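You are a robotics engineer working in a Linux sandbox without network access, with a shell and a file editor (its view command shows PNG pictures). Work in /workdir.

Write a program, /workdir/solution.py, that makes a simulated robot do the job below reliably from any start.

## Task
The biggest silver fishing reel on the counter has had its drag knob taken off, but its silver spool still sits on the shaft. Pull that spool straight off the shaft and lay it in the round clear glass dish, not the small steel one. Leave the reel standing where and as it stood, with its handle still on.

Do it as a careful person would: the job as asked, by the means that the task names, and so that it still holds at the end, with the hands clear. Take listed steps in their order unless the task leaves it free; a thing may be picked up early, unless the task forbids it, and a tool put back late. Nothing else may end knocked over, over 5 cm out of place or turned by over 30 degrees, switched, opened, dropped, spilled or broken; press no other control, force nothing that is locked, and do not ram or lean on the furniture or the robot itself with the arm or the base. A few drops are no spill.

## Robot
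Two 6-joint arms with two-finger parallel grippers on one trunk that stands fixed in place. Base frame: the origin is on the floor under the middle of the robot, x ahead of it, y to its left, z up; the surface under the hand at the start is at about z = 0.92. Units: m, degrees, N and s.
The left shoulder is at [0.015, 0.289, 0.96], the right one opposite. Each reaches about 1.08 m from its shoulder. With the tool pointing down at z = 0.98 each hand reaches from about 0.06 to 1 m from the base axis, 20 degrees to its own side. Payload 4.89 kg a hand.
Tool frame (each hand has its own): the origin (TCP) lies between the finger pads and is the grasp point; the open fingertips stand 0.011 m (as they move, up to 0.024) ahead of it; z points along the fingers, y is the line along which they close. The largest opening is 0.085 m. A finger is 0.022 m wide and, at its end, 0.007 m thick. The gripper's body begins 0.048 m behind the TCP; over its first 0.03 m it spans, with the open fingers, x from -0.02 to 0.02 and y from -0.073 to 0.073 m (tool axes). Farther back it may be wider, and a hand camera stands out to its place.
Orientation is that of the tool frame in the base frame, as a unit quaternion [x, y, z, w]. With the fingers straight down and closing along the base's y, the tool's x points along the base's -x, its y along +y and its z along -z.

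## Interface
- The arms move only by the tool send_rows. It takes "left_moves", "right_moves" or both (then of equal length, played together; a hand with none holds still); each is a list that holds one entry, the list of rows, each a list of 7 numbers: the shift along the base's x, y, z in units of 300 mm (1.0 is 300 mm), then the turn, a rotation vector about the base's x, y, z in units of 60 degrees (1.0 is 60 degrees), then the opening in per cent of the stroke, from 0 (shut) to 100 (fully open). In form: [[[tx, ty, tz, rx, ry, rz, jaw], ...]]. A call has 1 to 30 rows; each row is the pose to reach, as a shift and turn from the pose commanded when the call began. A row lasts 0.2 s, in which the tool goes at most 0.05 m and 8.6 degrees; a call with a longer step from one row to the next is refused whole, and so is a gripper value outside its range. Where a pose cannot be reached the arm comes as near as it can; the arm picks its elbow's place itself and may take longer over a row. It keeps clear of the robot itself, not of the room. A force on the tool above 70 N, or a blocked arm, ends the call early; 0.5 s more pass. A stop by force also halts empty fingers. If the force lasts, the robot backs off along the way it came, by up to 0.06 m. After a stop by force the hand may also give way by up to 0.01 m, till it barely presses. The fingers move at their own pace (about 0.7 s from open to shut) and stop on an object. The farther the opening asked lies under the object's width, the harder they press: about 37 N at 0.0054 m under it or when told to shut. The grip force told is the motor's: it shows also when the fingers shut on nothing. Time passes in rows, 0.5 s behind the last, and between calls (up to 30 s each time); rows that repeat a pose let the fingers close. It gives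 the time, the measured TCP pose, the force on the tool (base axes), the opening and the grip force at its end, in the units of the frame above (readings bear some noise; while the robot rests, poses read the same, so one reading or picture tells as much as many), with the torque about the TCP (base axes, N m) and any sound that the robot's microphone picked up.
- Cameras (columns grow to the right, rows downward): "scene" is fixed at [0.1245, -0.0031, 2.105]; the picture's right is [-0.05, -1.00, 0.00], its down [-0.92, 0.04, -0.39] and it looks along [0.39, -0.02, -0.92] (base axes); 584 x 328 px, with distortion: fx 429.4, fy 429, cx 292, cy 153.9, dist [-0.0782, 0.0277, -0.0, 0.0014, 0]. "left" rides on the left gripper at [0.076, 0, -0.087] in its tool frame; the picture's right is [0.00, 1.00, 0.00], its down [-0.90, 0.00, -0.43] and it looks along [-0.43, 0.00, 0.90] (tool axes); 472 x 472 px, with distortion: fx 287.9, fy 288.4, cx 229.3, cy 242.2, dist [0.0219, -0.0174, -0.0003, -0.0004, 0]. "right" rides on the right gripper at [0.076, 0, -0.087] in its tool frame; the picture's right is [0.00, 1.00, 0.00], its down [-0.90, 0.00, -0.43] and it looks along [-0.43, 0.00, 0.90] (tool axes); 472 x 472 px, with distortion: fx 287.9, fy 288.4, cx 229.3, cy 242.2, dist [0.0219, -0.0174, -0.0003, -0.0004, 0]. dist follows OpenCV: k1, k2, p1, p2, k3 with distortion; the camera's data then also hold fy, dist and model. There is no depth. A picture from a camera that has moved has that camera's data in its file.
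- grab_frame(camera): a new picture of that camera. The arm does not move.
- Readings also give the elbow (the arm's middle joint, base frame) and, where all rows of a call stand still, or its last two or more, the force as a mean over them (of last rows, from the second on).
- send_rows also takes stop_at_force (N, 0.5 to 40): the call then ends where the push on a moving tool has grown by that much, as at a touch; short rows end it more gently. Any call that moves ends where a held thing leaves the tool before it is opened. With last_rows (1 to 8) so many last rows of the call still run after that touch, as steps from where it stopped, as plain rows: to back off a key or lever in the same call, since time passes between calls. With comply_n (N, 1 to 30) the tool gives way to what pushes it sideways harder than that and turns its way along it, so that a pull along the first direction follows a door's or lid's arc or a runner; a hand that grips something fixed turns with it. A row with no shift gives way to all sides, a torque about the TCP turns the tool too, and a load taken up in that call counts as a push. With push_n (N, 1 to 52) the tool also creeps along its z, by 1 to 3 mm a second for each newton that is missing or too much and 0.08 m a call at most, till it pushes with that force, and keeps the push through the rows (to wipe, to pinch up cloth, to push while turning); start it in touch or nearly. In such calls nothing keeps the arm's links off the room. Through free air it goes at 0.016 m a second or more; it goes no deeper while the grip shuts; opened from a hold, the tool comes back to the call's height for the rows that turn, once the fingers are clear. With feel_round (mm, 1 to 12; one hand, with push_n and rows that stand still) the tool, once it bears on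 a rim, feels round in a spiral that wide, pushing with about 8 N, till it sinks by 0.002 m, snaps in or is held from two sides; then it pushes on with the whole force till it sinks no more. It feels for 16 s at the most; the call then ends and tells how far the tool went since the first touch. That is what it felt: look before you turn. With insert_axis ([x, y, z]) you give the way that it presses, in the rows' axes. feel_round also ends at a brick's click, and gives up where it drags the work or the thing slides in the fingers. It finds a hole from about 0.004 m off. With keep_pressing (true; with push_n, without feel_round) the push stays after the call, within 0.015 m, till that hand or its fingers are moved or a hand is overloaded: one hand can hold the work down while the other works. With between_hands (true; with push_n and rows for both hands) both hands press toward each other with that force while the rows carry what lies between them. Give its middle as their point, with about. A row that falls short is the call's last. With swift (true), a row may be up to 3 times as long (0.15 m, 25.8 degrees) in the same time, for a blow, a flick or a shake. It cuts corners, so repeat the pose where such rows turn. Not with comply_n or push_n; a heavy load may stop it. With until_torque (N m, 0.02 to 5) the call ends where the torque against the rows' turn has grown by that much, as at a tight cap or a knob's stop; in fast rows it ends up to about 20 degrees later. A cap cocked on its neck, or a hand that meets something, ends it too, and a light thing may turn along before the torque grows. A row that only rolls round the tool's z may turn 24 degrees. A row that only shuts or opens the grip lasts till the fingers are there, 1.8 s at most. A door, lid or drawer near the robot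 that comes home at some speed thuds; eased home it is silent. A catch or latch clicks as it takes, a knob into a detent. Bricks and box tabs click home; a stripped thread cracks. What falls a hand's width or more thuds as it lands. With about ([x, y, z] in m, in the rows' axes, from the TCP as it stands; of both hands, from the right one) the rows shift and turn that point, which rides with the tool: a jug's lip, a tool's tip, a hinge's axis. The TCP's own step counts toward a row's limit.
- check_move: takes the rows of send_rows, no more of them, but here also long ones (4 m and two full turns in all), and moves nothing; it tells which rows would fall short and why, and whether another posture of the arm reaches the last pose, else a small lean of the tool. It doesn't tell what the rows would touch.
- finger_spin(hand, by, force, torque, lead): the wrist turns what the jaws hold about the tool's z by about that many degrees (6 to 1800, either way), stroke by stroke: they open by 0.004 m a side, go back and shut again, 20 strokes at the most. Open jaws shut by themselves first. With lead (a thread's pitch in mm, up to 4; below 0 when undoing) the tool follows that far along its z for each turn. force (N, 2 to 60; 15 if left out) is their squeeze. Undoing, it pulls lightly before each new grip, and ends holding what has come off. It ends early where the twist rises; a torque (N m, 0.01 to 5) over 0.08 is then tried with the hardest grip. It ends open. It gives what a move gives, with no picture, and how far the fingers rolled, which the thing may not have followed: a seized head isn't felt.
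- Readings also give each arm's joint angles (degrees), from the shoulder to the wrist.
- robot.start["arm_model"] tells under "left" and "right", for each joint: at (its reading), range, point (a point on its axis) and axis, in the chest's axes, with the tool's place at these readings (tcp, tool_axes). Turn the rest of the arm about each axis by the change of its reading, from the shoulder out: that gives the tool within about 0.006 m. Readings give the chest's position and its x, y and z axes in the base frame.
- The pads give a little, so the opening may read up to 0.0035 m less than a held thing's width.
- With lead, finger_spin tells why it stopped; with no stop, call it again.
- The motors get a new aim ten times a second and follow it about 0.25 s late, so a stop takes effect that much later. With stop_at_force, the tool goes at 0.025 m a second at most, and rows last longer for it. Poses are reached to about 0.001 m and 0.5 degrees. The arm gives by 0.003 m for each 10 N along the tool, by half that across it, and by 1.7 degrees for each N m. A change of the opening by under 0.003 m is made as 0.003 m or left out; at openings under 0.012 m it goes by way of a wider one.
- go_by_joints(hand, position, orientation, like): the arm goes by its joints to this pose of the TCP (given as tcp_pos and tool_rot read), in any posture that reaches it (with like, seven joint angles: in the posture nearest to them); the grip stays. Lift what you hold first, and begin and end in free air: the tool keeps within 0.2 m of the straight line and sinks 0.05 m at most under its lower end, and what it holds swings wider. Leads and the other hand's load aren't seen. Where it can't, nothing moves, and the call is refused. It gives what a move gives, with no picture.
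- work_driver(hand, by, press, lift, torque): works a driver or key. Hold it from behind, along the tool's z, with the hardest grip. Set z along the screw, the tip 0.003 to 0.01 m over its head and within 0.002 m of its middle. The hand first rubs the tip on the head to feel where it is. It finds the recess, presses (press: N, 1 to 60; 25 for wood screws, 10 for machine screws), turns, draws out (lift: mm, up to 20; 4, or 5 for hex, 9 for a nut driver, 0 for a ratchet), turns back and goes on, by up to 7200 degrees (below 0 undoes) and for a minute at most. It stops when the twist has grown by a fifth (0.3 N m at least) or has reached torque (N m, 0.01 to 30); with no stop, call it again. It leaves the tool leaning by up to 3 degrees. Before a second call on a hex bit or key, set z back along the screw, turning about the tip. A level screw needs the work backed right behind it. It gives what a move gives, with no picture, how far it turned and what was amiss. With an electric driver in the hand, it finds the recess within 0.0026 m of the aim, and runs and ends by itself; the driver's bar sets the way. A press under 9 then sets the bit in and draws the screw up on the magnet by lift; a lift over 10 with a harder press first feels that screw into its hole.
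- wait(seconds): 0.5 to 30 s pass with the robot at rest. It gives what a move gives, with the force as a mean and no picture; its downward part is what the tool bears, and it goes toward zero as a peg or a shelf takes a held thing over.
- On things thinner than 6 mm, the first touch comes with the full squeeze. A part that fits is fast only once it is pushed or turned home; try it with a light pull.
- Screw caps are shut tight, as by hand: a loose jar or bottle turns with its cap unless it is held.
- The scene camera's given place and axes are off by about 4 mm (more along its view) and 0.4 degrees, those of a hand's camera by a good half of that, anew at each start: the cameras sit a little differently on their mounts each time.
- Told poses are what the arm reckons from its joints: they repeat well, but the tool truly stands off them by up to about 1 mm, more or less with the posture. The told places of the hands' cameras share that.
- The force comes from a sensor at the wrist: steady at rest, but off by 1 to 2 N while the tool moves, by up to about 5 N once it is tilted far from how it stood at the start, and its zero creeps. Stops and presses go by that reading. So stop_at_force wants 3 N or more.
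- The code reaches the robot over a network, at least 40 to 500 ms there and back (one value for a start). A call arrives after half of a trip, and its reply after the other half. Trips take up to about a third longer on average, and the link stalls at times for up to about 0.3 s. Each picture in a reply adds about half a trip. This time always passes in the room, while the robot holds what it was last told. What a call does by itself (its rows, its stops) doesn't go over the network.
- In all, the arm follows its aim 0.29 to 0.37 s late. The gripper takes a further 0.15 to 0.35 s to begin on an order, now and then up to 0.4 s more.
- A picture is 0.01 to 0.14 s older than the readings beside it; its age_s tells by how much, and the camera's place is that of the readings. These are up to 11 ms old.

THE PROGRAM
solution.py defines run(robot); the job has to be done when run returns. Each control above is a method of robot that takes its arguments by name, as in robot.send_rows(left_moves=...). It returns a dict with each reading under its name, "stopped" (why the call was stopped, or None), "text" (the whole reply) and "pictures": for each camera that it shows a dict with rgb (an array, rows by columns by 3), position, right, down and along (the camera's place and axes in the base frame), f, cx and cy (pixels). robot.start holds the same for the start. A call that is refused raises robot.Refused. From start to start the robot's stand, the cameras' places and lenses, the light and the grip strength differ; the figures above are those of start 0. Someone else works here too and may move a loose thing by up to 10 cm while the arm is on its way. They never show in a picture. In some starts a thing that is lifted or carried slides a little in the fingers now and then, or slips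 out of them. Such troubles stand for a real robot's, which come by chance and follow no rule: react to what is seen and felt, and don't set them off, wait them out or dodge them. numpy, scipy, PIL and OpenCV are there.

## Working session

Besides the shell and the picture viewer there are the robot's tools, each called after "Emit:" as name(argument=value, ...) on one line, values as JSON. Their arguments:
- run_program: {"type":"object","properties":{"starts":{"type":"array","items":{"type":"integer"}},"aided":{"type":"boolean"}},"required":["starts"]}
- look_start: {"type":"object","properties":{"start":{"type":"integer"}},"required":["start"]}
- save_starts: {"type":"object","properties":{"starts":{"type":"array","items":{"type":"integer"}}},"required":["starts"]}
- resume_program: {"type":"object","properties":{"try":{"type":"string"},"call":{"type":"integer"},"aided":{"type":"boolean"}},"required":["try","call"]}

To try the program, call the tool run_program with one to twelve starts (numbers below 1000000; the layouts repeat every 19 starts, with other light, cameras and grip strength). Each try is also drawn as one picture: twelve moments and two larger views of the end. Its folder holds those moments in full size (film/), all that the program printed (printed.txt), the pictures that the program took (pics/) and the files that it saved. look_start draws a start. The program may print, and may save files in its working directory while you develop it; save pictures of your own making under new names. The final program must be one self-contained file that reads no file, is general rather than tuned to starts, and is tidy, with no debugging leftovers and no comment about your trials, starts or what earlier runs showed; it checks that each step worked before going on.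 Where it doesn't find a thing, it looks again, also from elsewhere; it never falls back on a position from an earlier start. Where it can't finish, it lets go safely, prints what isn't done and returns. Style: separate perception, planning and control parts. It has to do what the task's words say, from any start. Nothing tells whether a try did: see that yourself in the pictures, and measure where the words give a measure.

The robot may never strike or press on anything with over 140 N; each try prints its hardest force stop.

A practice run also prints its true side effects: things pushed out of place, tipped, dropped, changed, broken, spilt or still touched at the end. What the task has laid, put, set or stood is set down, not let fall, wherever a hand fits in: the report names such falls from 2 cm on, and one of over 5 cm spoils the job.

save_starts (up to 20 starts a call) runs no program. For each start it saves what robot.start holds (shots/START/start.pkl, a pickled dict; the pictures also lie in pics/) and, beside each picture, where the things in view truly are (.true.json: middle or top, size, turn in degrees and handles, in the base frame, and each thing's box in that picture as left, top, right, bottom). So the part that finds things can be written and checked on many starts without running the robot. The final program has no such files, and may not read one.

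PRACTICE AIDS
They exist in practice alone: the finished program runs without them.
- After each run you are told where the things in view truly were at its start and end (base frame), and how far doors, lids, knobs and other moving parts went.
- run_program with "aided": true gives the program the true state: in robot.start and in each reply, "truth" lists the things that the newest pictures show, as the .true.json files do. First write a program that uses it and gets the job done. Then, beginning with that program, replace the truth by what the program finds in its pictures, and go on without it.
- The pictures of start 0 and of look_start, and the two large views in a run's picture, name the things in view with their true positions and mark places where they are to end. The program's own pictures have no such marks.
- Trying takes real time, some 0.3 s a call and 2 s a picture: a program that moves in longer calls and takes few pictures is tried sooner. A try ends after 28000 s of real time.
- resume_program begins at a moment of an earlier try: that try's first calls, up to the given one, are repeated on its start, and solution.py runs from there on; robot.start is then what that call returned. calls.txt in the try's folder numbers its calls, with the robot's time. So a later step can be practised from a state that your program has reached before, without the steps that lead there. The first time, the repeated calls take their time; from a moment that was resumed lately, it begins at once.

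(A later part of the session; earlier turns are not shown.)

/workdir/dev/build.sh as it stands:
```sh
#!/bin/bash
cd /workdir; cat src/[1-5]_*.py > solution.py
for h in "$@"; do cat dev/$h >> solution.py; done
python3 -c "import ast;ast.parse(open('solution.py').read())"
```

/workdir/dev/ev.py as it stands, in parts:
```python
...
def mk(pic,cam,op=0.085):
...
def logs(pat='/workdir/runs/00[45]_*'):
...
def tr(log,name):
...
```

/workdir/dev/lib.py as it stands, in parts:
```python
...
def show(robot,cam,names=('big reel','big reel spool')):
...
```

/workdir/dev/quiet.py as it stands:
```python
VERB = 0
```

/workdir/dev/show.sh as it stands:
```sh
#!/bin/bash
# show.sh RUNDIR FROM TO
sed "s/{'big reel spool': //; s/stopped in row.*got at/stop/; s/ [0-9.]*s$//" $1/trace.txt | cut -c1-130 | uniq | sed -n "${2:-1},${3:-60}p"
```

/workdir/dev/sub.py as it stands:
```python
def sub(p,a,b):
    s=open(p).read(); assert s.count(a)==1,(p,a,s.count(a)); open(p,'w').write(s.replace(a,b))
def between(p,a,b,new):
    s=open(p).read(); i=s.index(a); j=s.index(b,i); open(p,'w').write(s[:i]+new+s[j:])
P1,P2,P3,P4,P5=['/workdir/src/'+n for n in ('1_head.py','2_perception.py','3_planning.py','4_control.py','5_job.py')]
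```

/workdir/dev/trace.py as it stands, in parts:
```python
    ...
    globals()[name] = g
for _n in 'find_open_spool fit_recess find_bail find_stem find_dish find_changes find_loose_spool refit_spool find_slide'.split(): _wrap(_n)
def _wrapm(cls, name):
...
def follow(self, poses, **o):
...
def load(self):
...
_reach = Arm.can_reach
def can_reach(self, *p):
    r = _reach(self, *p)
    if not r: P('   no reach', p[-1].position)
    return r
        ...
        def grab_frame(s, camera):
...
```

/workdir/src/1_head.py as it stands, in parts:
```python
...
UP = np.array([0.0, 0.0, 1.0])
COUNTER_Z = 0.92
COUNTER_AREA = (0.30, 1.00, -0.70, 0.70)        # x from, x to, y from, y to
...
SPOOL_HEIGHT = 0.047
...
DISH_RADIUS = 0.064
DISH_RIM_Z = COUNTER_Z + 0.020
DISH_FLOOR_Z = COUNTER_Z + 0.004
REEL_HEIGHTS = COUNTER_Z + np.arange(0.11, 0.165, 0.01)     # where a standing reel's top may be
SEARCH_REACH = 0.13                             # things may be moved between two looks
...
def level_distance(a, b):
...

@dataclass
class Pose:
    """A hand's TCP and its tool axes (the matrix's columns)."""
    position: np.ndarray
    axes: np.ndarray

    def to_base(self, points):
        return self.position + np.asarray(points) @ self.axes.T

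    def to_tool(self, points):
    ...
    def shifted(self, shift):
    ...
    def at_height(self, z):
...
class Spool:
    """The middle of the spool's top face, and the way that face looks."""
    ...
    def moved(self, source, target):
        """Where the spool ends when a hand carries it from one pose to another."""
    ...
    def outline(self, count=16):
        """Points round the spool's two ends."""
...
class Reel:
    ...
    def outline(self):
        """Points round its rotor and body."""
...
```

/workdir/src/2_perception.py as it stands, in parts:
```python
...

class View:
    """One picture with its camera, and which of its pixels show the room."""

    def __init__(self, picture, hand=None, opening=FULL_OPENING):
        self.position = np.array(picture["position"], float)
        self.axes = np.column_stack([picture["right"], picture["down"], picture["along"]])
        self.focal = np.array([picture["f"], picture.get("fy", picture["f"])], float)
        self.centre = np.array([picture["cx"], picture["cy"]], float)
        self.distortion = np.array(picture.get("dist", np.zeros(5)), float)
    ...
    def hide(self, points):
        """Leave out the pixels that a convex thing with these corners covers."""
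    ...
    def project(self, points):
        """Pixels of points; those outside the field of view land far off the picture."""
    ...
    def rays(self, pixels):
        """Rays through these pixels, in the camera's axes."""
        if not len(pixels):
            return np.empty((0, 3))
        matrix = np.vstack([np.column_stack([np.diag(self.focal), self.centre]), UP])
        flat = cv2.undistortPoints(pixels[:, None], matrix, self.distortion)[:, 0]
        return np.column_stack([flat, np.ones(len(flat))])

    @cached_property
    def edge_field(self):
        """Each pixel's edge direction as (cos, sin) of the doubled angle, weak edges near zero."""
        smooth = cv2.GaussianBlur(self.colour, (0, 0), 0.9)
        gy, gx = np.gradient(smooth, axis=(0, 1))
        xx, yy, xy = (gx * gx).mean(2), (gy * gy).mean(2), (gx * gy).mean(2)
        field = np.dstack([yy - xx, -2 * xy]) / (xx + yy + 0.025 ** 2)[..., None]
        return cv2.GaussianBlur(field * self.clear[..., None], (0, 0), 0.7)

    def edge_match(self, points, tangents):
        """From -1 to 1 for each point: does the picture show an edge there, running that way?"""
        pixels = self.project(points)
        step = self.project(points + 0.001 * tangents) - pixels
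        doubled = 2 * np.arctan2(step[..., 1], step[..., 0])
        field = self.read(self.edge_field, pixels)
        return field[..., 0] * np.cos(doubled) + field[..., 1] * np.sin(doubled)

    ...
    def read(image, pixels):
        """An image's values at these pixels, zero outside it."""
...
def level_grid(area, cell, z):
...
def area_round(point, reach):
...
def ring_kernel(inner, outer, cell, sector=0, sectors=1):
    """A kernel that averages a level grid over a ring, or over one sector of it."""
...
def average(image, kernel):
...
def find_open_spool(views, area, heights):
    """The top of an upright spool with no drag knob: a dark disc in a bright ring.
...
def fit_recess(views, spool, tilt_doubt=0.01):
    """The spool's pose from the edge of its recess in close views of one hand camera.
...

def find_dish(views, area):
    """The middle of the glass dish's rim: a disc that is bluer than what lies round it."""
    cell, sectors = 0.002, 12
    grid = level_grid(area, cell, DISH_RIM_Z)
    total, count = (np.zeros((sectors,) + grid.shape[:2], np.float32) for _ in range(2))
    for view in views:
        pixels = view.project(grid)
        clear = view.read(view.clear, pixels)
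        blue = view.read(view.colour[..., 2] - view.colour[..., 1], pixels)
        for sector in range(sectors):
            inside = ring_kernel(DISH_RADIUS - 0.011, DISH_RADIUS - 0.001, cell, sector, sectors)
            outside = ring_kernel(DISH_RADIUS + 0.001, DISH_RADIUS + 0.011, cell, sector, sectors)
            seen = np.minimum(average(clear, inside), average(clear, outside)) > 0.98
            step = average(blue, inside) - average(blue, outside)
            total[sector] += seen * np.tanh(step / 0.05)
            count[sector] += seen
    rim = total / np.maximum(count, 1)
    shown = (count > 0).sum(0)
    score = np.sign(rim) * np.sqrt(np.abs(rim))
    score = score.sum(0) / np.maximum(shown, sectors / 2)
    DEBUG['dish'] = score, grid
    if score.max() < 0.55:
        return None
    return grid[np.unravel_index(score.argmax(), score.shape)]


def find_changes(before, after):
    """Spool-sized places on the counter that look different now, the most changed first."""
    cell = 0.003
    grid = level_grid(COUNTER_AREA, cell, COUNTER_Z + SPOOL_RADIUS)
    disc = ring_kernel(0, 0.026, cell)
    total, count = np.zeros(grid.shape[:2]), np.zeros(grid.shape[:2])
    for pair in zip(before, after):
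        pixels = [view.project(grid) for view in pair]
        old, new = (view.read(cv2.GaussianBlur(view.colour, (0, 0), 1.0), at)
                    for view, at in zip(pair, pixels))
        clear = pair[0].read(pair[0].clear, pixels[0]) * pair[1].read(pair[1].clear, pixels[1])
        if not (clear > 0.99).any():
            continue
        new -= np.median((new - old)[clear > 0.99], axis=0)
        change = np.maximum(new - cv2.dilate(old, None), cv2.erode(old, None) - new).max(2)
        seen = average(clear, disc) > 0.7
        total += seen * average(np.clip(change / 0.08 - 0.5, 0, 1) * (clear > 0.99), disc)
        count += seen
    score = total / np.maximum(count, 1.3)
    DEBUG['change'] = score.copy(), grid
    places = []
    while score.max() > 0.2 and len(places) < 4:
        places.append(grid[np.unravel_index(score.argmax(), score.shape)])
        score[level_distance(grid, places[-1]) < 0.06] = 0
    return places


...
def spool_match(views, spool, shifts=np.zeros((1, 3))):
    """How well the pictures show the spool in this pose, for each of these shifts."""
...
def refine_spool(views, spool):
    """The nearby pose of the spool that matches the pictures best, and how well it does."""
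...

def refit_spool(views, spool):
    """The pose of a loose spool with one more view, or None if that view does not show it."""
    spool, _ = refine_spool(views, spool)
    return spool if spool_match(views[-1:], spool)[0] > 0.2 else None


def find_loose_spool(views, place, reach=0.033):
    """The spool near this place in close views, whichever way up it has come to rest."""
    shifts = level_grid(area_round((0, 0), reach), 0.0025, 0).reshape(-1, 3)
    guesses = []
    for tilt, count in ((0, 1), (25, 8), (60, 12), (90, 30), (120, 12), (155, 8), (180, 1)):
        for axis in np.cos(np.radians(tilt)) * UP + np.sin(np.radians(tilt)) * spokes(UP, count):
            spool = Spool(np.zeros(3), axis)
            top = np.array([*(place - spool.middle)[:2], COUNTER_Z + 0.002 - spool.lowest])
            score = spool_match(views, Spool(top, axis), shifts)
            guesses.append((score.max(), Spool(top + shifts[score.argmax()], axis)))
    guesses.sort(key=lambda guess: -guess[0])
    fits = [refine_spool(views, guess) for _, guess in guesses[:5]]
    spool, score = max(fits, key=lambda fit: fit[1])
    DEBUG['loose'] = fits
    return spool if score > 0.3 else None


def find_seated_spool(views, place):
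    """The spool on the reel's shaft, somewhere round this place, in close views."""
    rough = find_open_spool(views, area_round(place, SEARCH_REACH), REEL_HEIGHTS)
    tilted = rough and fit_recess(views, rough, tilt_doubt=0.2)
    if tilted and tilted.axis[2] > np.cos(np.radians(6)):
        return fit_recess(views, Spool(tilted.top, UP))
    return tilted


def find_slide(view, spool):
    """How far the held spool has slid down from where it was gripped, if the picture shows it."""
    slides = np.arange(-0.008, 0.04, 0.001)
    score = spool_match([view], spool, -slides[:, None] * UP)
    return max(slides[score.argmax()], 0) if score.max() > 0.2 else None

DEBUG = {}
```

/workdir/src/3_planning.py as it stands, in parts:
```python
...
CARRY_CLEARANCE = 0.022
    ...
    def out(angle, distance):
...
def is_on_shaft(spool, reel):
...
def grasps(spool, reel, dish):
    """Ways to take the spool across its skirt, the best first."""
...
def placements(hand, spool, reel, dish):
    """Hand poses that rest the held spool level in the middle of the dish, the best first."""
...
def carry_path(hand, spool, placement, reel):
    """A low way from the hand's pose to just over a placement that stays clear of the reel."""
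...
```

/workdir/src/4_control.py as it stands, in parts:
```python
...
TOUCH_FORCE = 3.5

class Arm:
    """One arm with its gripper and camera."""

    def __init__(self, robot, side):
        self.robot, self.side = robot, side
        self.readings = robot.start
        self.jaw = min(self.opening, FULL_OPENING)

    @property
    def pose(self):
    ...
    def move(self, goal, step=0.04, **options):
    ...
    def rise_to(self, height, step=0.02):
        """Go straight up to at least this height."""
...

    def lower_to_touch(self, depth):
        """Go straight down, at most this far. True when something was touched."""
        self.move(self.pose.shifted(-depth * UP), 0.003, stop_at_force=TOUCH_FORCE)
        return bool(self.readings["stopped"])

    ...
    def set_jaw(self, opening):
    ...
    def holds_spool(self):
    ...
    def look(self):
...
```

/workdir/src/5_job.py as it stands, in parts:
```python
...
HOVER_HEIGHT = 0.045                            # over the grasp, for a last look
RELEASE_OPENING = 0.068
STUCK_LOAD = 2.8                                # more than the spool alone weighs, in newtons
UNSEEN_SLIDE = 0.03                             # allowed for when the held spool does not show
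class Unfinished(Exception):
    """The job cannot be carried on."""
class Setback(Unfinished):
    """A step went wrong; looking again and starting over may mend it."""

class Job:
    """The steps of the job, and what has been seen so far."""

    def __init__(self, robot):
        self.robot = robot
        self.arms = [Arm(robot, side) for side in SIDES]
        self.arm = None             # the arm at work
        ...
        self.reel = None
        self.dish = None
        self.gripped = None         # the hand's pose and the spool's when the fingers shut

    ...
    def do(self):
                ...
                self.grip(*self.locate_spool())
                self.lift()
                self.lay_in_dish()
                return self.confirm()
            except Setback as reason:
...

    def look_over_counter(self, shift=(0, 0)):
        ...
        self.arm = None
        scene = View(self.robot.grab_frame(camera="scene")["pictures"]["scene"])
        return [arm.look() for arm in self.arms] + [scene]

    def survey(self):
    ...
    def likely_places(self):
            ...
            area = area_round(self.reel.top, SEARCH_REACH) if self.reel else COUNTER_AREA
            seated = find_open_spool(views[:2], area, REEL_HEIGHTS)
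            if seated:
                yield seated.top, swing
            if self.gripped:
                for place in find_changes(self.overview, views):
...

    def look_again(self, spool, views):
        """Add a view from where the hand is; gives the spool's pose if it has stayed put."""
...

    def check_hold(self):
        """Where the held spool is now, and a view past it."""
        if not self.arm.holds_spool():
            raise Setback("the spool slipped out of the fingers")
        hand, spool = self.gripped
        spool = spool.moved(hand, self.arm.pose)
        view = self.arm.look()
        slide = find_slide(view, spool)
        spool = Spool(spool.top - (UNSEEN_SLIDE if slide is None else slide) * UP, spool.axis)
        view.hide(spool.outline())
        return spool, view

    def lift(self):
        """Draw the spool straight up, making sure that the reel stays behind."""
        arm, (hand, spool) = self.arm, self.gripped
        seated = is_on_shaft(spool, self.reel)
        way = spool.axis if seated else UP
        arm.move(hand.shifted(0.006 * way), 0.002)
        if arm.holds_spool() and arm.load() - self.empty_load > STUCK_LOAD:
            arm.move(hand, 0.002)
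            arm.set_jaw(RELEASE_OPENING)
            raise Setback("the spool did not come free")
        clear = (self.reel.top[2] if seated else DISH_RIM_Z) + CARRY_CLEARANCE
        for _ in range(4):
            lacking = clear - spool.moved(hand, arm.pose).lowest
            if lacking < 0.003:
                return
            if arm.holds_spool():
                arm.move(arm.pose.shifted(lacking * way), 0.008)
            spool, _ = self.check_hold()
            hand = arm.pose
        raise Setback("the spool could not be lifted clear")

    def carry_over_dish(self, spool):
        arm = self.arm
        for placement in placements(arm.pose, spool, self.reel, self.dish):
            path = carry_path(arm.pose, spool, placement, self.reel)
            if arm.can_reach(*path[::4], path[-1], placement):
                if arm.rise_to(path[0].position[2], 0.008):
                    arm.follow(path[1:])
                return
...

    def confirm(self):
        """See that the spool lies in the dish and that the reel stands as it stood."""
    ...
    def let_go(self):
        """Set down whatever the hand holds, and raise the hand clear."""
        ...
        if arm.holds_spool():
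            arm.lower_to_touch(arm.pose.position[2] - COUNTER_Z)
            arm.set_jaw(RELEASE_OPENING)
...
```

View /tmp/a.png

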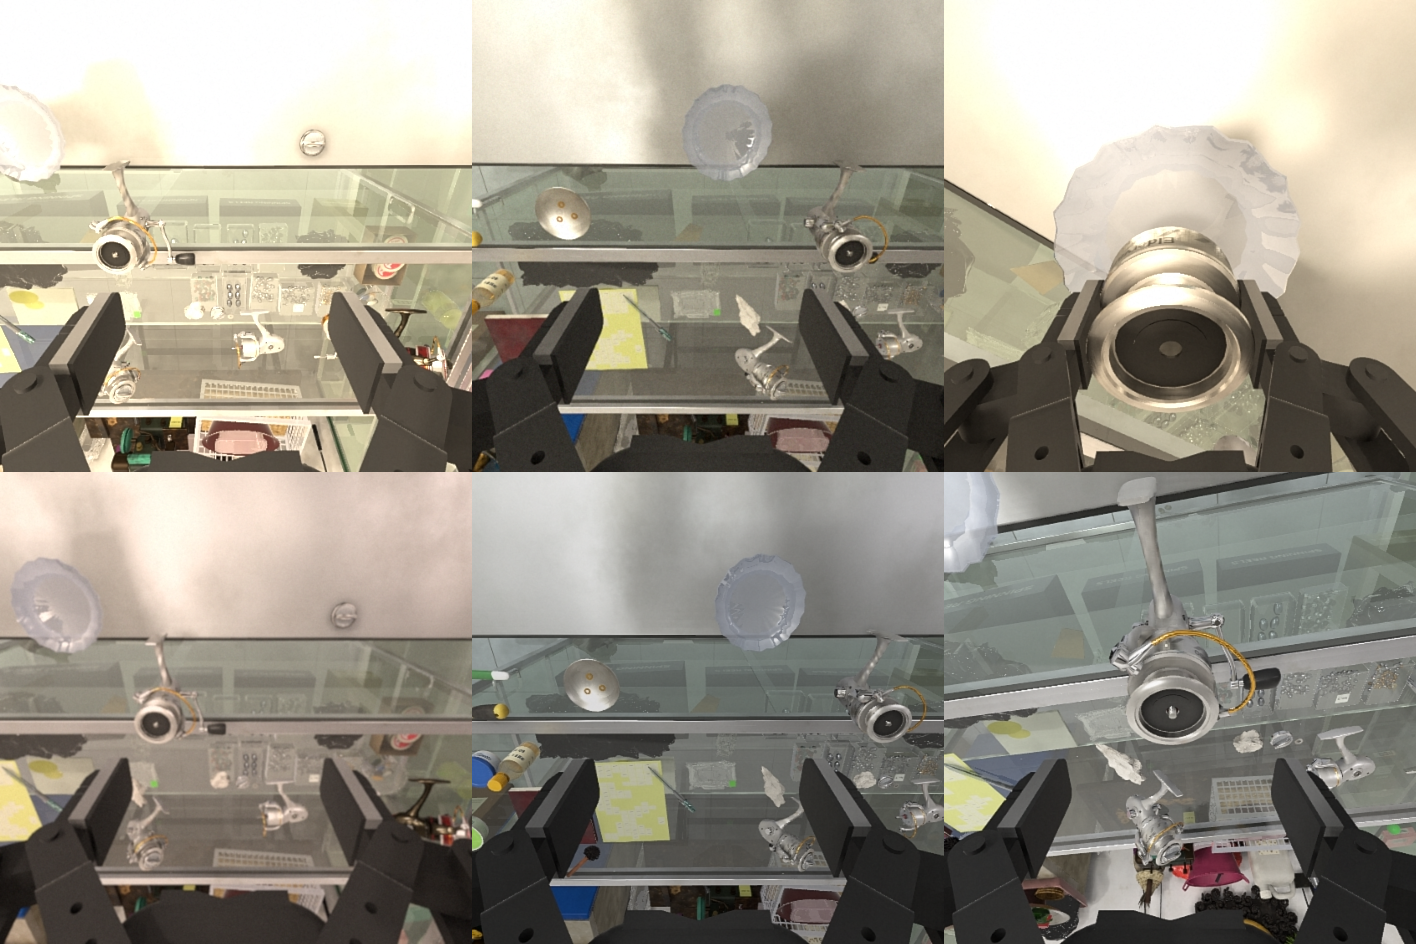

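```bash
cd /workdir && python3 - <<'EOF'
exec(open('/workdir/dev/sub.py').read())
between(P2,"def find_dish(views, area):","def find_changes",'''def find_dish(views, area, least_seen=0.8):
    """The middle of the glass dish's rim: a round edge that is bluer inside than outside.

    The share of the rim named by least_seen has to show for a full score.
    """
    cell, sectors = 0.002, 12
    grid = level_grid(area, cell, DISH_RIM_Z)
    edge, blue, count = (np.zeros((sectors,) + grid.shape[:2], np.float32) for _ in range(3))
    for view in views:
        pixels = view.project(grid)
        clear, colour = view.read(view.clear, pixels), view.read(view.colour, pixels)
        tint, glare = colour[..., 2] - colour[..., 1], np.float32(colour[..., 1] > np.log(262))
        directions = edge_directions(colour, 0.015)
        for sector in range(sectors):
            inside, rim, outside = (
                ring_kernel(DISH_RADIUS + inner, DISH_RADIUS + outer, cell, sector, sectors)
                for inner, outer in ((-0.011, -0.002), (-0.004, 0.003), (0.002, 0.011)))
            seen = np.minimum(average(clear, inside), average(clear, outside)) > 0.98
            doubled = 4 * np.pi * (sector + 0.5) / sectors
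            edge[sector] += seen * (average(directions, rim) @ (np.cos(doubled), -np.sin(doubled)))
            bluer = np.tanh((average(tint, inside) - average(tint, outside)) / 0.05)
            blue[sector] += seen * np.maximum(bluer, average(glare, outside) - 0.5)
            count[sector] += seen
    evidence = np.minimum(2 * edge, blue) / np.maximum(count, 1)
    score = np.sqrt(np.maximum(evidence, 0)).sum(0)
    score /= np.maximum((count > 0).sum(0), least_seen * sectors)
    DEBUG['dish'] = score, grid
    if score.max() < 0.55:
        return None
    return grid[np.unravel_index(score.argmax(), score.shape)]


''')
between(P2,"    @cached_property\n    def edge_field","    def edge_match",'''    @cached_property
    def edge_field(self):
        return cv2.GaussianBlur(edge_directions(self.colour) * self.clear[..., None], (0, 0), 0.7)

''')
sub(P2,"class View:",'''def edge_directions(colour, faint=0.025):
    """Each pixel's edge direction as (cos, sin) of the doubled angle, faint edges near zero."""
    gy, gx = np.gradient(cv2.GaussianBlur(colour, (0, 0), 0.9), axis=(0, 1))
    xx, yy, xy = (gx * gx).mean(2), (gy * gy).mean(2), (gx * gy).mean(2)
    return np.dstack([yy - xx, -2 * xy]) / (xx + yy + faint ** 2)[..., None]


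class View:''')
EOF
cat > dev/t10.py <<'EOF'
exec(open('/workdir/dev/ev.py').read())
import sys
def hand_of(pic):
    R=np.column_stack([pic['right'],pic['down'],pic['along']])@RT.T
    return Pose(np.array(pic['position'])-R@[0.076,0,-0.087],R)
def sc(V,area,D,ls):
    find_dish(V,area,ls); s,g=DEBUG['dish']; d=level_distance(g,D)
    k=np.unravel_index(np.where(d<.03,s,-1).argmax(),s.shape)
    return '%.2f/%.2f %2.0f'%(s[k],s[d>.03].max(),d[k]*1e3)
for name,log in logs(sys.argv[1]):
    D=tr(log,'glass parts dish'); out=[]
    if name[:3]>'008':
        out.append('survey '+sc([mk(e[2],e[1]) for e in log[1:3]],COUNTER_AREA,D,.8))
        out.append('L '+sc([mk(log[1][2],'left')],area_round(D,.13),D,.8)); out.append('R '+sc([mk(log[2][2],'right')],area_round(D,.13),D,.8))
        out.append('scene '+sc([mk(log[0][2],'scene')],area_round(D,.13),D,.8))
    for e in log:
        if e[1]=='scene': continue
        h=hand_of(e[2]); T=e[3].get('big reel spool')
        if T and level_distance(h.position,D)<.02 and .975<h.position[2]<1.02 and abs(T['centre'][2]-h.position[2])<.03:
            v=mk(e[2],e[1],.057); v.hide(Spool(np.array(T['centre'])+.0235*UP,UP).outline()); out.append('hold '+sc([v],area_round(D,.13),D,.5)); break
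    print(name[4:].ljust(9),' | '.join(out))
EOF
python3 dev/t10.py '/workdir/runs/01[23]_*'; python3 dev/t10.py '/workdir/runs/00[45]_*' | awk '{printf "%s %s; ",$3,$4}'
```

```text
start0    survey 0.87/0.37  1 | L 0.65/0.26  3 | R 0.89/0.24  3 | scene 0.84/0.32 10 | hold 0.90/0.42  0
start1    survey 0.87/0.34  1 | L 0.87/0.28  6 | R 0.91/0.26  4 | scene 0.91/0.22  3 | hold 0.83/0.27  3
start4    survey 0.87/0.35  1 | L 0.85/0.34  4 | R 0.91/0.25  4 | scene 0.68/0.38  6 | hold 0.91/0.30  4
start6    survey 0.90/0.40  1 | L 0.65/0.26  4 | R 0.90/0.26  2 | scene 0.87/0.25  6 | hold 0.88/0.37  4
start100  survey 0.88/0.43  1 | L 0.85/0.26  0 | R 0.86/0.22  2 | scene 0.75/0.29  4 | hold 0.82/0.27  2
start101  survey 0.88/0.39  1 | L 0.63/0.33  6 | R 0.89/0.24  0 | scene 0.82/0.23  4 | hold 0.75/0.39  6
start102  survey 0.89/0.36  1 | L 0.87/0.28  2 | R 0.91/0.25  4 | scene 0.91/0.32  7 | hold 0.80/0.26  6
start103  survey 0.90/0.49  1 | L 0.88/0.26  2 | R 0.90/0.27  4 | scene 0.89/0.32  4 | hold 0.79/0.27  4
start104  survey 0.89/0.38  3 | L 0.64/0.28  3 | R 0.90/0.22  2 | scene 0.89/0.27  9 | hold 0.86/0.31  8
start105  survey 0.89/0.35  1 | L 0.85/0.28  4 | R 0.90/0.25  2 | scene 0.77/0.24  6 | hold 0.84/0.28  2
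start106  survey 0.87/0.42  1 | L 0.85/0.28  4 | R 0.89/0.25  2 | scene 0.89/0.22  3 | hold 0.84/0.29  4
start107  survey 0.89/0.41  1 | L 0.88/0.25  2 | R 0.88/0.25  2 | scene 0.79/0.32 14 | hold 0.82/0.23  2
start108  survey 0.88/0.40  3 | L 0.86/0.28  4 | R 0.92/0.22  2 | scene 0.87/0.32 13 | hold 0.85/0.31  6
start109  survey 0.88/0.46  5 | L 0.88/0.26  4 | R 0.87/0.25  3 | scene 0.71/0.30 13
start110  survey 0.87/0.44  3 | L 0.87/0.26  4 | R 0.89/0.24  2 | scene 0.71/0.25  4 | hold 0.83/0.25  6
start111  survey 0.85/0.45  3 | L 0.87/0.23  4 | R 0.90/0.25  4 | scene 0.87/0.24  2
0.81/0.27 6; 0.82/0.24 2;  ; 0.80/0.24 6; 0.80/0.25 4; 0.80/0.28 3; 0.78/0.28 3; 0.78/0.28 7;  ;  ; 0.80/0.30 4; 0.77/0.30 6; 0.81/0.31 4; 0.82/0.32 6; 0.83/0.25 4; 0.72/0.27 4; 0.80/0.29 4; 0.82/0.24 3; 
```

```bash
cd /workdir && sed -i 's/    if score.max() < 0.55:/    if score.max() < 0.58:/' src/2_perception.py && cat > dev/t11.py <<'EOF'
exec(open('/workdir/dev/ev.py').read())
import sys
for name,log in logs(sys.argv[1]):
    S=tr(log,'big reel spool'); S[2]=1.056
    V=[mk(e[2],e[1]) for e in log[3:5]]
    r=find_open_spool(V,area_round(S+[.003,.001,0],.05),REEL_HEIGHTS); out=[]
    for td in (0.01,0.2):
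      for dz in (0,0.004,0.008):
        f=fit_recess(V,Spool(r.top+dz*UP,UP),td)
        out.append('%-17s'%('None' if f is None else '%4.1f %4.1f %2.0f %4.1f'%(level_distance(f.top,S)*1e3,(f.top-S)[2]*1e3,np.degrees(np.arccos(f.axis[2])),DEBUG['miss'][2])))
    print(name[4:].ljust(9),'%3.0f'%((r.top-S)[2]*1e3),'|'.join(out))
EOF
python3 dev/t11.py '/workdir/runs/01[123]_*'
```

```text
start0     -6  0.9 -0.5  0  5.2| 0.9 -0.5  0  5.1| 0.9 -0.5  0  5.2| 0.9 -0.4  0  5.3| 0.9 -0.5  0  5.2| 0.9 -0.5  0  5.2
start1      4  1.5 -0.0  0  6.3| 1.6 -0.1  0  6.3| 1.5 -0.1  0  6.6| 1.6  0.5  1  5.1| 1.6  0.5  1  5.0| 1.6  0.5  1  5.2
start3     -6  1.0 -0.5  0  4.5| 1.0 -0.6  0  4.4| 1.0 -0.5  0  4.4| 1.0 -0.5  0  4.4| 1.0 -0.5  0  4.4| 1.0 -0.5  0  4.4
start4     -6  0.6 -1.5  0  2.3| 0.6 -1.5  0  2.2| 0.6 -1.5  0  2.2| 0.6 -1.4  0  2.1| 0.6 -1.4  0  2.1| 0.7 -1.4  0  2.0
start0     -6  1.1 -0.0  0 10.7| 1.1 -0.1  0 11.5| 1.2 -0.0  0 11.0| 1.1 -0.0  1 10.4| 1.1  0.0  1 10.6| 1.0 -0.0  1 10.4
start1      4  1.5 -0.5  0  8.2| 1.5 -0.5  0  8.6| 1.5 -0.5  0  8.6| 1.6  0.2  1  5.4| 1.6  0.3  2  5.4| 1.7  0.4  2  5.5
start4     -6  0.7 -1.5  0 12.0| 0.7 -1.6  0 11.9| 0.7 -1.6  0 11.9| 0.8 -1.3  1 12.0| 0.8 -1.3  1 11.5| 0.8 -1.4  1 12.1
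start6      4  1.0  1.2  0 11.8| 1.0  1.2  0 11.7| 1.0  1.2  0 11.9| 1.2  1.4  1 11.5| 1.1  1.4  1 10.3| 1.2  1.4  1 12.3
start100    4  1.2 -1.9  0 17.5| 1.2 -1.8  0 17.5| 1.2 -1.8  0 17.4| 0.8 -1.0  2  6.6| 0.7 -1.0  3 16.7| 0.7 -1.0  3  9.9
start101    4  0.4  1.9  0  5.1| 0.4  1.9  0  5.0| 0.5  1.9  0  5.1| 0.5  1.6  0  5.0| 0.5  1.7  1  4.9| 0.5  1.7  1  4.9
start102    4  1.4  1.9  0  9.7| 1.4  1.9  0  9.7| 1.4  1.7  0 11.4| 1.3  1.5  1  9.3| 1.3  1.6  1  9.2| 1.3  1.5  1  9.4
start103   -6  1.3 -1.9  0 26.5| 1.3 -1.9  0 29.3| 1.2 -1.9  0 26.6| 3.6 -4.7  9 27.2| 3.4 -4.7  9 24.7| 3.6 -4.6  9 27.3
start104   -6  0.5 -0.6  0 20.8| 0.5 -0.6  0 21.0| 0.6 -0.5  0 19.9| 0.5 -0.6  1 20.6| 0.5 -0.5  1 20.7| 0.6 -0.6  1 20.7
start105    4  0.6 -1.0  0 16.1| 0.6 -1.0  0 16.1| 0.6 -1.0  0 16.2| 0.6 -0.5  1 15.9| 0.6 -0.4  1 15.5| 0.6 -0.5  1 15.8
start106    4  0.7  1.8  0  9.0| 0.6  1.7  0  8.9| 0.7  1.7  0 11.5| 0.8  1.9  1 10.5| 2.3 -1.1  8 14.7| 2.3 -1.0  8 15.1
start107    4  0.7 -0.2  0 11.5| 0.8 -0.2  0 11.4| 0.7 -0.3  0 11.4| 0.8 -0.0  1 10.9| 0.8 -0.1  1 10.9| 0.8 -0.0  1  9.2
start108   -6  0.5 -1.9  0 19.0| 0.5 -1.9  0 18.7| 0.5 -1.9  0 18.8| 1.4 -7.2  6 13.4| 1.4 -7.2  6 13.4| 1.4 -7.2  6 13.5
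start109   -6  0.5 -3.7  0 12.2| 0.5 -3.7  0 12.2| 0.5 -3.7  0 14.4| 0.7 -3.2  2 17.3| 0.7 -3.3  2 17.4| 0.7 -3.3  2 17.5
start110   -6  0.8 -1.0  0 15.4| 0.8 -1.0  0 15.4| 0.8 -1.0  0 15.4| 0.9 -0.8  1 14.8| 0.8 -0.9  1 14.9| 0.9 -0.9  1 15.2
start111    4  1.4  0.9  0  2.0| 1.4  1.0  0  2.0| 1.4  1.0  0  2.0| 1.4  0.9  0  1.8| 1.4  0.8  1  1.8| 1.4  0.8  1  1.8
```

```bash
cd /workdir && python3 - <<'EOF'
exec(open('/workdir/dev/sub.py').read())
between(P2,"def refit_spool(views, spool):","def find_loose_spool",'''def refit_spool(views, spool):
    """The spool's pose with one more view, or None if that view does not show it there."""
    if spool.axis[2] > 0.99:
        return fit_recess(views, spool)
    spool, _ = refine_spool(views, spool)
    return spool if spool_match(views[-1:], spool)[0] > 0.2 else None


''')
between(P2,"    DEBUG['loose'] = fits","def find_slide",'''    DEBUG['loose'] = fits
    if abs(spool.axis[2]) > 0.99:
        axis = UP * np.sign(spool.axis[2])
        spool = Spool(spool.middle + axis * SPOOL_HEIGHT / 2, axis)
    return spool if score > 0.33 else None


def find_seated_spool(views, place):
    """The spool on the reel's shaft round this place in close views; upright, or else cocked."""
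    rough = find_open_spool(views, area_round(place, SEARCH_REACH), REEL_HEIGHTS)
    return rough and (fit_recess(views, rough) or fit_recess(views, rough, tilt_doubt=0.2))


''')
between(P5,"    def look_again(self","    def check_hold",'''    def choose_grasp(self, spool):
        for grasp in grasps(spool, self.reel, self.dish)[:30]:
            if self.arm.can_reach(grasp.pose.at_height(self.free_height), grasp.pose):
                return grasp
        raise Unfinished("the hand cannot get at the spool")

    def look_again(self, spool, views):
        """Add a view from where the hand is; gives the spool's pose if it has stayed put."""
        views.append(self.arm.look())
        seen = refit_spool(views, spool)
        if seen is None or np.linalg.norm(seen.top - spool.top) > 0.008:
            raise Setback("the spool is not where it was")
        return seen

    def grip(self, spool, views):
        """Come down over the spool, centre the fingers on it by sight and shut them."""
        arm, grasp = self.arm, self.choose_grasp(spool)
        arm.set_jaw(grasp.opening)
        if not (arm.move(grasp.pose.at_height(self.free_height))
                and arm.move(grasp.pose.shifted(HOVER_HEIGHT * UP), 0.02)):
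            raise Setback("the hand did not get over the spool")
        seen = self.look_again(spool, views)
        goal = grasp.pose.shifted(seen.middle - spool.middle)
        arm.move(goal.shifted(HOVER_HEIGHT * UP), 0.005)
        if arm.touches(goal):
            raise Setback("the fingers met something on their way down")
        seen = self.look_again(seen, views)
        arm.touches(grasp.pose.shifted(seen.middle - spool.middle))
        empty_load = arm.load()
        arm.set_jaw(0)
        if not arm.holds_spool():
            arm.set_jaw(grasp.opening)
            raise Setback("the fingers did not shut on the spool")
        self.hold, self.place = Hold(arm.pose, seen, empty_load), None

''')
between(P5,"    def check_hold","    def confirm",'''    def check_hold(self):
        """Where the held spool is now, and a view past it."""
        if not self.arm.holds_spool():
            raise Setback("the spool slipped out of the fingers")
        spool, view = self.hold.spool.moved(self.hold.hand, self.arm.pose), self.arm.look()
        slide = find_slide(view, spool)
        spool = Spool(spool.top - (UNSEEN_SLIDE if slide is None else slide) * UP, spool.axis)
        view.hide(spool.outline())
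        return spool, view

    def lift(self):
        """Draw the spool straight up till it is clear, making sure that the reel stays behind."""
        arm, hold = self.arm, self.hold
        seated = is_on_shaft(hold.spool, self.reel)
        arm.move(hold.hand.shifted(0.006 * UP), 0.002)
        if arm.holds_spool() and arm.load() - hold.empty_load > STUCK_LOAD:
            arm.move(hold.hand, 0.002)
            arm.set_jaw(RELEASE_OPENING)
            raise Setback("the spool did not come free")
        clear = (self.reel.top[2] if seated else DISH_RIM_Z) + CARRY_CLEARANCE
        for _ in range(5):
            spool, _ = self.check_hold()
            if spool.lowest > clear - 0.004:
                return spool
            arm.move(arm.pose.shifted((clear - spool.lowest) * UP), 0.008)
        raise Setback("the spool could not be lifted clear")

    def carry_over_dish(self, spool):
        arm = self.arm
        for placement in placements(arm.pose, spool, self.reel, self.dish):
            path = carry_path(arm.pose, spool, placement, self.reel)
            if arm.can_reach(*path[::4], path[-1], placement):
                return arm.rise_to(path[0].position[2], 0.008) and arm.follow(path[1:])
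        raise Unfinished("the dish is out of reach")

    def follow_dish(self, view):
        """Check on the dish with the spool in hand; if it does not show, look from elsewhere."""
        area = area_round(self.dish, SEARCH_REACH)
        dish = find_dish([view], area, least_seen=0.5)
        if dish is None:
            dish = find_dish([arm.look() for arm in self.arms if arm is not self.arm], area)
        if dish is None:
            self.arm.rise_to(self.free_height + 0.05)
            dish = find_dish([self.check_hold()[1]], area, least_seen=0.6)
        if dish is None:
            dish = find_dish([look_from_above(self.robot)], area)
        if dish is None:
            raise Setback("the glass dish is gone from view")
        if level_distance(dish, self.dish) > 0.012:
            self.dish = dish

    def lay_in_dish(self, spool):
        """Carry the spool low to the dish, set it down on its floor and open the fingers."""
        arm = self.arm
        for _ in range(5):
            self.carry_over_dish(spool)
            spool, view = self.check_hold()
            self.follow_dish(view)
            if level_distance(spool.middle, self.dish) < 0.006:
                spool, _ = self.check_hold()
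                touched = arm.touches(arm.pose.shifted((DISH_FLOOR_Z - 0.012 - spool.lowest) * UP))
                spool, _ = self.check_hold()
                if touched and spool.lowest < DISH_FLOOR_Z + 0.011:
                    arm.set_jaw(RELEASE_OPENING)
                    return self.let_go()
            spool, _ = self.check_hold()
        raise Setback("the spool could not be set down in the dish")

''')
sub(P5,'''                self.lift()
                self.lay_in_dish()
''','''                self.lay_in_dish(self.lift())
''')
sub(P5,"        self.gripped = None         # the hand's pose and the spool's when the fingers shut","        self.hold = None            # the latest grip on the spool")
sub(P5,"            if self.gripped:","            if self.hold:")
sub(P5,"class Job:",'''@dataclass
class Hold:
    """The hand's pose and the spool's when the fingers shut, and the load just before."""
    hand: Pose
    spool: Spool
    empty_load: float


class Job:''')
sub(P5,'''        scene = View(self.robot.grab_frame(camera="scene")["pictures"]["scene"])
        return [arm.look() for arm in self.arms] + [scene]
''','''        scene = look_from_above(self.robot)
        return [arm.look() for arm in self.arms] + [scene]
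''')
sub(P5,"            arm.lower_to_touch(arm.pose.position[2] - COUNTER_Z)","            arm.touches(arm.pose.at_height(COUNTER_Z))")
sub(P5,'''            seated = find_open_spool(views[:2], area, REEL_HEIGHTS)
''','''            seated = find_open_spool(views[:2], area, REEL_HEIGHTS)
            dish = find_dish(views[:2], COUNTER_AREA)
            self.dish = self.dish if dish is None else dish
''')
between(P4,"    def lower_to_touch","    def can_reach",'''    def touches(self, goal):
        """Go slowly toward a pose. True when something was touched on the way."""
        self.move(goal, 0.003, stop_at_force=TOUCH_FORCE)
        return bool(self.readings["stopped"])

''')
sub(P4,"class Arm:",'''def look_from_above(robot):
    return View(robot.grab_frame(camera="scene")["pictures"]["scene"])


class Arm:''')
EOF
sed -i "s/'find_open_spool fit_recess find_bail find_stem find_dish find_changes find_loose_spool refit_spool find_slide'/'find_open_spool fit_recess find_bail find_stem find_dish find_changes find_loose_spool refit_spool find_slide'/" dev/trace.py
dev/build.sh quiet.py trace.py; grep -h find_slide runs/013_*/trace.txt | awk '{print $2}' | sort | uniq -c | tr '\n' ' '; python3 -c "import mujoco" 2>&1 | tail -1
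```

```text
     15 0      15 0.0000       9 0.0010       3 0.0020       6 0.0030      11 0.0040       9 0.0050       2 0.0060       6 0.0070 
```

Emit:
run_program(starts=[101,103,108,111], aided=true)

```text
start 101: the program ran to its end; ended at 130 s after 71 calls; force stops 0; side effects: none; picture: runs/014_start101/film.png
truly, at the start (base frame, m): big reel middle [0.646, 0.025, 0.988], turned -90.0 degrees; glass parts dish middle [0.555, -0.133, 0.93], turned -90.0 degrees; big reel bail middle [0.67, 0.031, 1.039], turned to -0.0 degrees (shut 0.0, open 140.0); big reel spool middle [0.688, 0.025, 1.033], turned -90.0 degrees; big reel rotor middle [0.688, 0.025, 1.007], turned to -4.5 degrees (shut 0.0, open 360.0)
truly, at the end (base frame, m): big reel middle [0.645, 0.026, 0.988], turned -90.0 degrees; big reel bail middle [0.669, 0.032, 1.039], turned to -0.0 degrees (shut 0.0, open 140.0); big reel rotor middle [0.688, 0.026, 1.007], turned to -3.4 degrees (shut 0.0, open 360.0); big reel screw cap middle [0.682, 0.007, 0.957], turned 0.0 degrees; big reel handle middle [0.711, 0.049, 0.964], turned -180.0 degrees; big reel handle grip middle [0.739, 0.104, 0.97], turned to 1.5 degrees (shut 0.0, open 360.0); big reel spool middle [0.556, -0.135, 0.947], turned -94.0 degrees; glass parts dish middle [0.555, -0.133, 0.93], turned -90.0 degrees; crumpled tissue middle [0.88, 0.106, 0.928]; twisted tissue middle [0.903, -0.071, 0.928]; stripped reel drag knob middle [0.887, 0.15, 0.927], turned -55.0 degrees; small reel bail middle [0.977, -0.035, 1.01], turned to -0.0 degrees (shut 0.0, open 140.0); small reel drag knob middle [0.991, -0.02, 1.022], turned -129.0 degrees; small reel spool middle [0.993, -0.033, 1.004],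 turned -129.0 degrees; spool washer middle [0.899, 0.176, 0.92], turned -90.0 degrees; small reel rotor middle [0.994, -0.046, 0.986], turned to -1.1 degrees (shut 0.0, open 360.0)
truly, parts that move: big reel bail turns from 0 (shut) to 140 (open) degrees: -0 at the start, -0 to -0 on the way, -0 at the end; big reel rotor turns from 0 (shut) to 360 (open) degrees: -4.5 at the start, -4.5 to -3.4 on the way, -3.4 at the end; big reel handle grip turns from 0 (shut) to 360 (open) degrees: 1.5 at the start, 1.5 to 1.5 on the way, 1.5 at the end; small reel bail turns from 0 (shut) to 140 (open) degrees: -0 at the start, -0 to -0 on the way, -0 at the end; small reel rotor turns from 0 (shut) to 360 (open) degrees: -1.1 at the start, -1.1 to -1.1 on the way, -1.1 at the end; stripped reel bail turns from 0 (shut) to 140 (open) degrees: -0 at the start, -0 to -0 on the way, -0 at the end
Looking again: the spool slipped out of the fingers.
Done: the spool is in the glass dish and the reel stands as it stood.

start 103: the program ran to its end; ended at 100 s after 43 calls; force stops 0; side effects: none; picture: runs/014_start103/film.png
truly, at the start (base frame, m): big reel middle [0.646, 0.075, 0.988], turned -90.0 degrees; big reel bail middle [0.67, 0.081, 1.039], turned to -0.0 degrees (shut 0.0, open 140.0); big reel spool middle [0.688, 0.075, 1.033], turned -90.0 degrees; big reel rotor middle [0.688, 0.075, 1.007], turned to -4.5 degrees (shut 0.0, open 360.0); glass parts dish middle [0.555, -0.083, 0.93], turned -90.0 degrees; big reel handle middle [0.712, 0.098, 0.964], turned 180.0 degrees; big reel drag knob middle [0.565, 0.35, 0.929], turned -90.0 degrees; big reel handle grip middle [0.74, 0.153, 0.97], turned to 1.5 degrees (shut 0.0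, open 360.0); big reel screw cap middle [0.682, 0.057, 0.957], turned -1.0 degrees; brass shim washer middle [0.666, -0.354, 0.924], turned -90.0 degrees; brass shim washer middle [0.686, -0.336, 0.924], turned -90.0 degrees; steel washer dish middle [0.68, -0.35, 0.927], turned -90.0 degrees; brass shim washer middle [0.692, -0.362, 0.924], turned -90.0 degrees; crumpled tissue middle [0.88, 0.156, 0.928]; reel oil bottle cap middle [0.81, -0.49, 1.018], turned -90.0 degrees; stripped reel drag knob middle [0.887, 0.2, 0.927], turned -55.0 degrees
truly, at the end (base frame, m): big reel middle [0.647, 0.074, 0.988], turned -90.0 degrees; big reel bail middle [0.671, 0.08, 1.039], turned to -0.0 degrees (shut 0.0, open 140.0); big reel rotor middle [0.689, 0.074, 1.007], turned to -4.3 degrees (shut 0.0, open 360.0); big reel screw cap middle [0.683, 0.056, 0.957], turned 0.0 degrees; big reel handle middle [0.713, 0.097, 0.964], turned 180.0 degrees; big reel handle grip middle [0.74, 0.152, 0.97], turned to 1.5 degrees (shut 0.0, open 360.0); big reel spool middle [0.553, -0.086, 0.947], turned -90.0 degrees; glass parts dish middle [0.555, -0.083, 0.93], turned -90.0 degrees; crumpled tissue middle [0.88, 0.156, 0.928]; twisted tissue middle [0.903, -0.021, 0.928]; stripped reel drag knob middle [0.887, 0.2, 0.927], turned -55.0 degrees; small reel bail middle [0.977, 0.015, 1.01], turned to -0.0 degrees (shut 0.0, open 140.0); small reel drag knob middle [0.991, 0.03, 1.022], turned -129.0 degrees; small reel spool middle [0.993, 0.017, 1.004], turned -129.0 degrees; spool washer middle [0.899, 0.226, 0.92], turned -90.0 degrees; small reel rotor middle [0.994, 0.004, 0.986], turned to -1.1 degrees (shut 0.0, open 360.0)
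truly, parts that move: big reel bail turns from 0 (shut) to 140 (open) degrees: -0 at the start, -0 to -0 on the way, -0 at the end; big reel rotor turns from 0 (shut) to 360 (open) degrees: -4.5 at the start, -4.5 to -4.3 on the way, -4.3 at the end; big reel handle grip turns from 0 (shut) to 360 (open) degrees: 1.5 at the start, 1.5 to 1.5 on the way, 1.5 at the end; small reel bail turns from 0 (shut) to 140 (open) degrees: -0 at the start, -0 to -0 on the way, -0 at the end; small reel rotor turns from 0 (shut) to 360 (open) degrees: -1.1 at the start, -1.1 to -1.1 on the way, -1.1 at the end; stripped reel bail turns from 0 (shut) to 140 (open) degrees: -0 at the start, -0 to -0 on the way, -0 at the end
Done: the spool is in the glass dish and the reel stands as it stood.

start 108: the program ran to its end; ended at 93 s after 43 calls; force stops 0; side effects: none; picture: runs/014_start108/film.png
truly, at the start (base frame, m): big reel middle [0.646, 0.075, 0.988], turned -90.0 degrees; big reel bail middle [0.67, 0.081, 1.039], turned to -0.0 degrees (shut 0.0, open 140.0); big reel spool middle [0.688, 0.075, 1.033], turned -90.0 degrees; big reel rotor middle [0.688, 0.075, 1.007], turned to -4.5 degrees (shut 0.0, open 360.0); big reel drag knob middle [0.565, 0.35, 0.929], turned -90.0 degrees; big reel handle middle [0.712, 0.098, 0.964], turned 180.0 degrees; big reel screw cap middle [0.682, 0.057, 0.957], turned -1.0 degrees; big reel handle grip middle [0.74, 0.153, 0.97], turned to 1.5 degrees (shut 0.0, open 360.0); glass parts dish middle [0.555, -0.083, 0.93], turned -90.0 degrees
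truly, at the end (base frame, m): big reel middle [0.646, 0.075, 0.988], turned -90.0 degrees; big reel bail middle [0.67, 0.081, 1.039], turned to -0.0 degrees (shut 0.0, open 140.0); big reel rotor middle [0.688, 0.075, 1.007], turned to -4.4 degrees (shut 0.0, open 360.0); big reel screw cap middle [0.682, 0.057, 0.957], turned 0.0 degrees; big reel handle middle [0.712, 0.098, 0.964], turned 180.0 degrees; big reel handle grip middle [0.74, 0.153, 0.97], turned to 1.5 degrees (shut 0.0, open 360.0); big reel spool middle [0.552, -0.085, 0.947], turned -90.0 degrees; glass parts dish middle [0.555, -0.082, 0.93], turned -90.0 degrees; crumpled tissue middle [0.88, 0.156, 0.928]; twisted tissue middle [0.903, -0.021, 0.928]; stripped reel drag knob middle [0.887, 0.201, 0.927], turned -55.0 degrees; small reel bail middle [0.977, 0.015, 1.01], turned to -0.0 degrees (shut 0.0, open 140.0); small reel drag knob middle [0.991, 0.03, 1.022], turned -129.0 degrees; small reel spool middle [0.993, 0.017, 1.004], turned -129.0 degrees; spool washer middle [0.899, 0.226, 0.92], turned -90.0 degrees; small reel rotor middle [0.994, 0.005, 0.986], turned to -1.1 degrees (shut 0.0, open 360.0)
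truly, parts that move: big reel bail turns from 0 (shut) to 140 (open) degrees: -0 at the start, -0 to -0 on the way, -0 at the end; big reel rotor turns from 0 (shut) to 360 (open) degrees: -4.5 at the start, -4.5 to -4.4 on the way, -4.4 at the end; big reel handle grip turns from 0 (shut) to 360 (open) degrees: 1.5 at the start, 1.5 to 1.5 on the way, 1.5 at the end; small reel bail turns from 0 (shut) to 140 (open) degrees: -0 at the start, -0 to -0 on the way, -0 at the end; small reel rotor turns from 0 (shut) to 360 (open) degrees: -1.1 at the start, -1.1 to -1.1 on the way, -1.1 at the end; stripped reel bail turns from 0 (shut) to 140 (open) degrees: -0 at the start, -0 to -0 on the way, -0 at the end
Done: the spool is in the glass dish and the reel stands as it stood.

start 111: the program ran to its end; ended at 111 s after 57 calls; force stops 0; side effects: none; picture: runs/014_start111/film.png
truly, at the start (base frame, m): big reel middle [0.646, 0.075, 0.988], turned -90.0 degrees; glass parts dish middle [0.555, -0.083, 0.93], turned -90.0 degrees; big reel bail middle [0.67, 0.081, 1.039], turned to -0.0 degrees (shut 0.0, open 140.0); big reel drag knob middle [0.565, 0.35, 0.929], turned -90.0 degrees; big reel spool middle [0.688, 0.075, 1.033], turned -90.0 degrees; big reel rotor middle [0.688, 0.075, 1.007], turned to -4.5 degrees (shut 0.0, open 360.0); brass shim washer middle [0.666, -0.354, 0.924], turned -90.0 degrees; brass shim washer middle [0.686, -0.336, 0.924], turned -90.0 degrees; big reel handle middle [0.712, 0.098, 0.964], turned 180.0 degrees; steel washer dish middle [0.68, -0.35, 0.927], turned -90.0 degrees; big reel handle grip middle [0.74, 0.153, 0.97], turned to 1.5 degrees (shut 0.0, open 360.0); brass shim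 washer middle [0.692, -0.362, 0.924], turned -90.0 degrees; big reel screw cap middle [0.682, 0.057, 0.957], turned -1.0 degrees; reel oil bottle cap middle [0.81, -0.49, 1.018], turned -90.0 degrees
truly, at the end (base frame, m): big reel middle [0.646, 0.075, 0.988], turned -90.0 degrees; big reel bail middle [0.67, 0.081, 1.039], turned to -0.0 degrees (shut 0.0, open 140.0); big reel rotor middle [0.688, 0.075, 1.007], turned to -4.4 degrees (shut 0.0, open 360.0); big reel screw cap middle [0.683, 0.057, 0.957], turned 0.0 degrees; big reel handle middle [0.712, 0.098, 0.964], turned 180.0 degrees; big reel handle grip middle [0.74, 0.153, 0.97], turned to 1.5 degrees (shut 0.0, open 360.0); big reel spool middle [0.558, -0.082, 0.947], turned -87.0 degrees; glass parts dish middle [0.555, -0.083, 0.93], turned -90.0 degrees; crumpled tissue middle [0.88, 0.156, 0.928]; twisted tissue middle [0.903, -0.021, 0.928]; stripped reel drag knob middle [0.887, 0.2, 0.927], turned -55.0 degrees; small reel bail middle [0.977, 0.015, 1.01], turned to -0.0 degrees (shut 0.0, open 140.0); small reel drag knob middle [0.991, 0.03, 1.022], turned -129.0 degrees; small reel spool middle [0.993, 0.017, 1.004], turned -129.0 degrees; spool washer middle [0.899, 0.226, 0.92], turned -90.0 degrees; small reel rotor middle [0.994, 0.004, 0.986], turned to -1.1 degrees (shut 0.0, open 360.0)
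truly, parts that move: big reel bail turns from 0 (shut) to 140 (open) degrees: -0 at the start, -0 to -0 on the way, -0 at the end; big reel rotor turns from 0 (shut) to 360 (open) degrees: -4.5 at the start, -4.5 to -4.4 on the way, -4.4 at the end; big reel handle grip turns from 0 (shut) to 360 (open) degrees: 1.5 at the start, 1.5 to 1.5 on the way, 1.5 at the end; small reel bail turns from 0 (shut) to 140 (open) degrees: -0 at the start, -0 to -0 on the way, -0 at the end; small reel rotor turns from 0 (shut) to 360 (open) degrees: -1.1 at the start, -1.1 to -1.1 on the way, -1.1 at the end; stripped reel bail turns from 0 (shut) to 140 (open) degrees: -0 at the start, -0 to -0 on the way, -0 at the end
Looking again: the spool is not where it was.
Done: the spool is in the glass dish and the reel stands as it stood.
```

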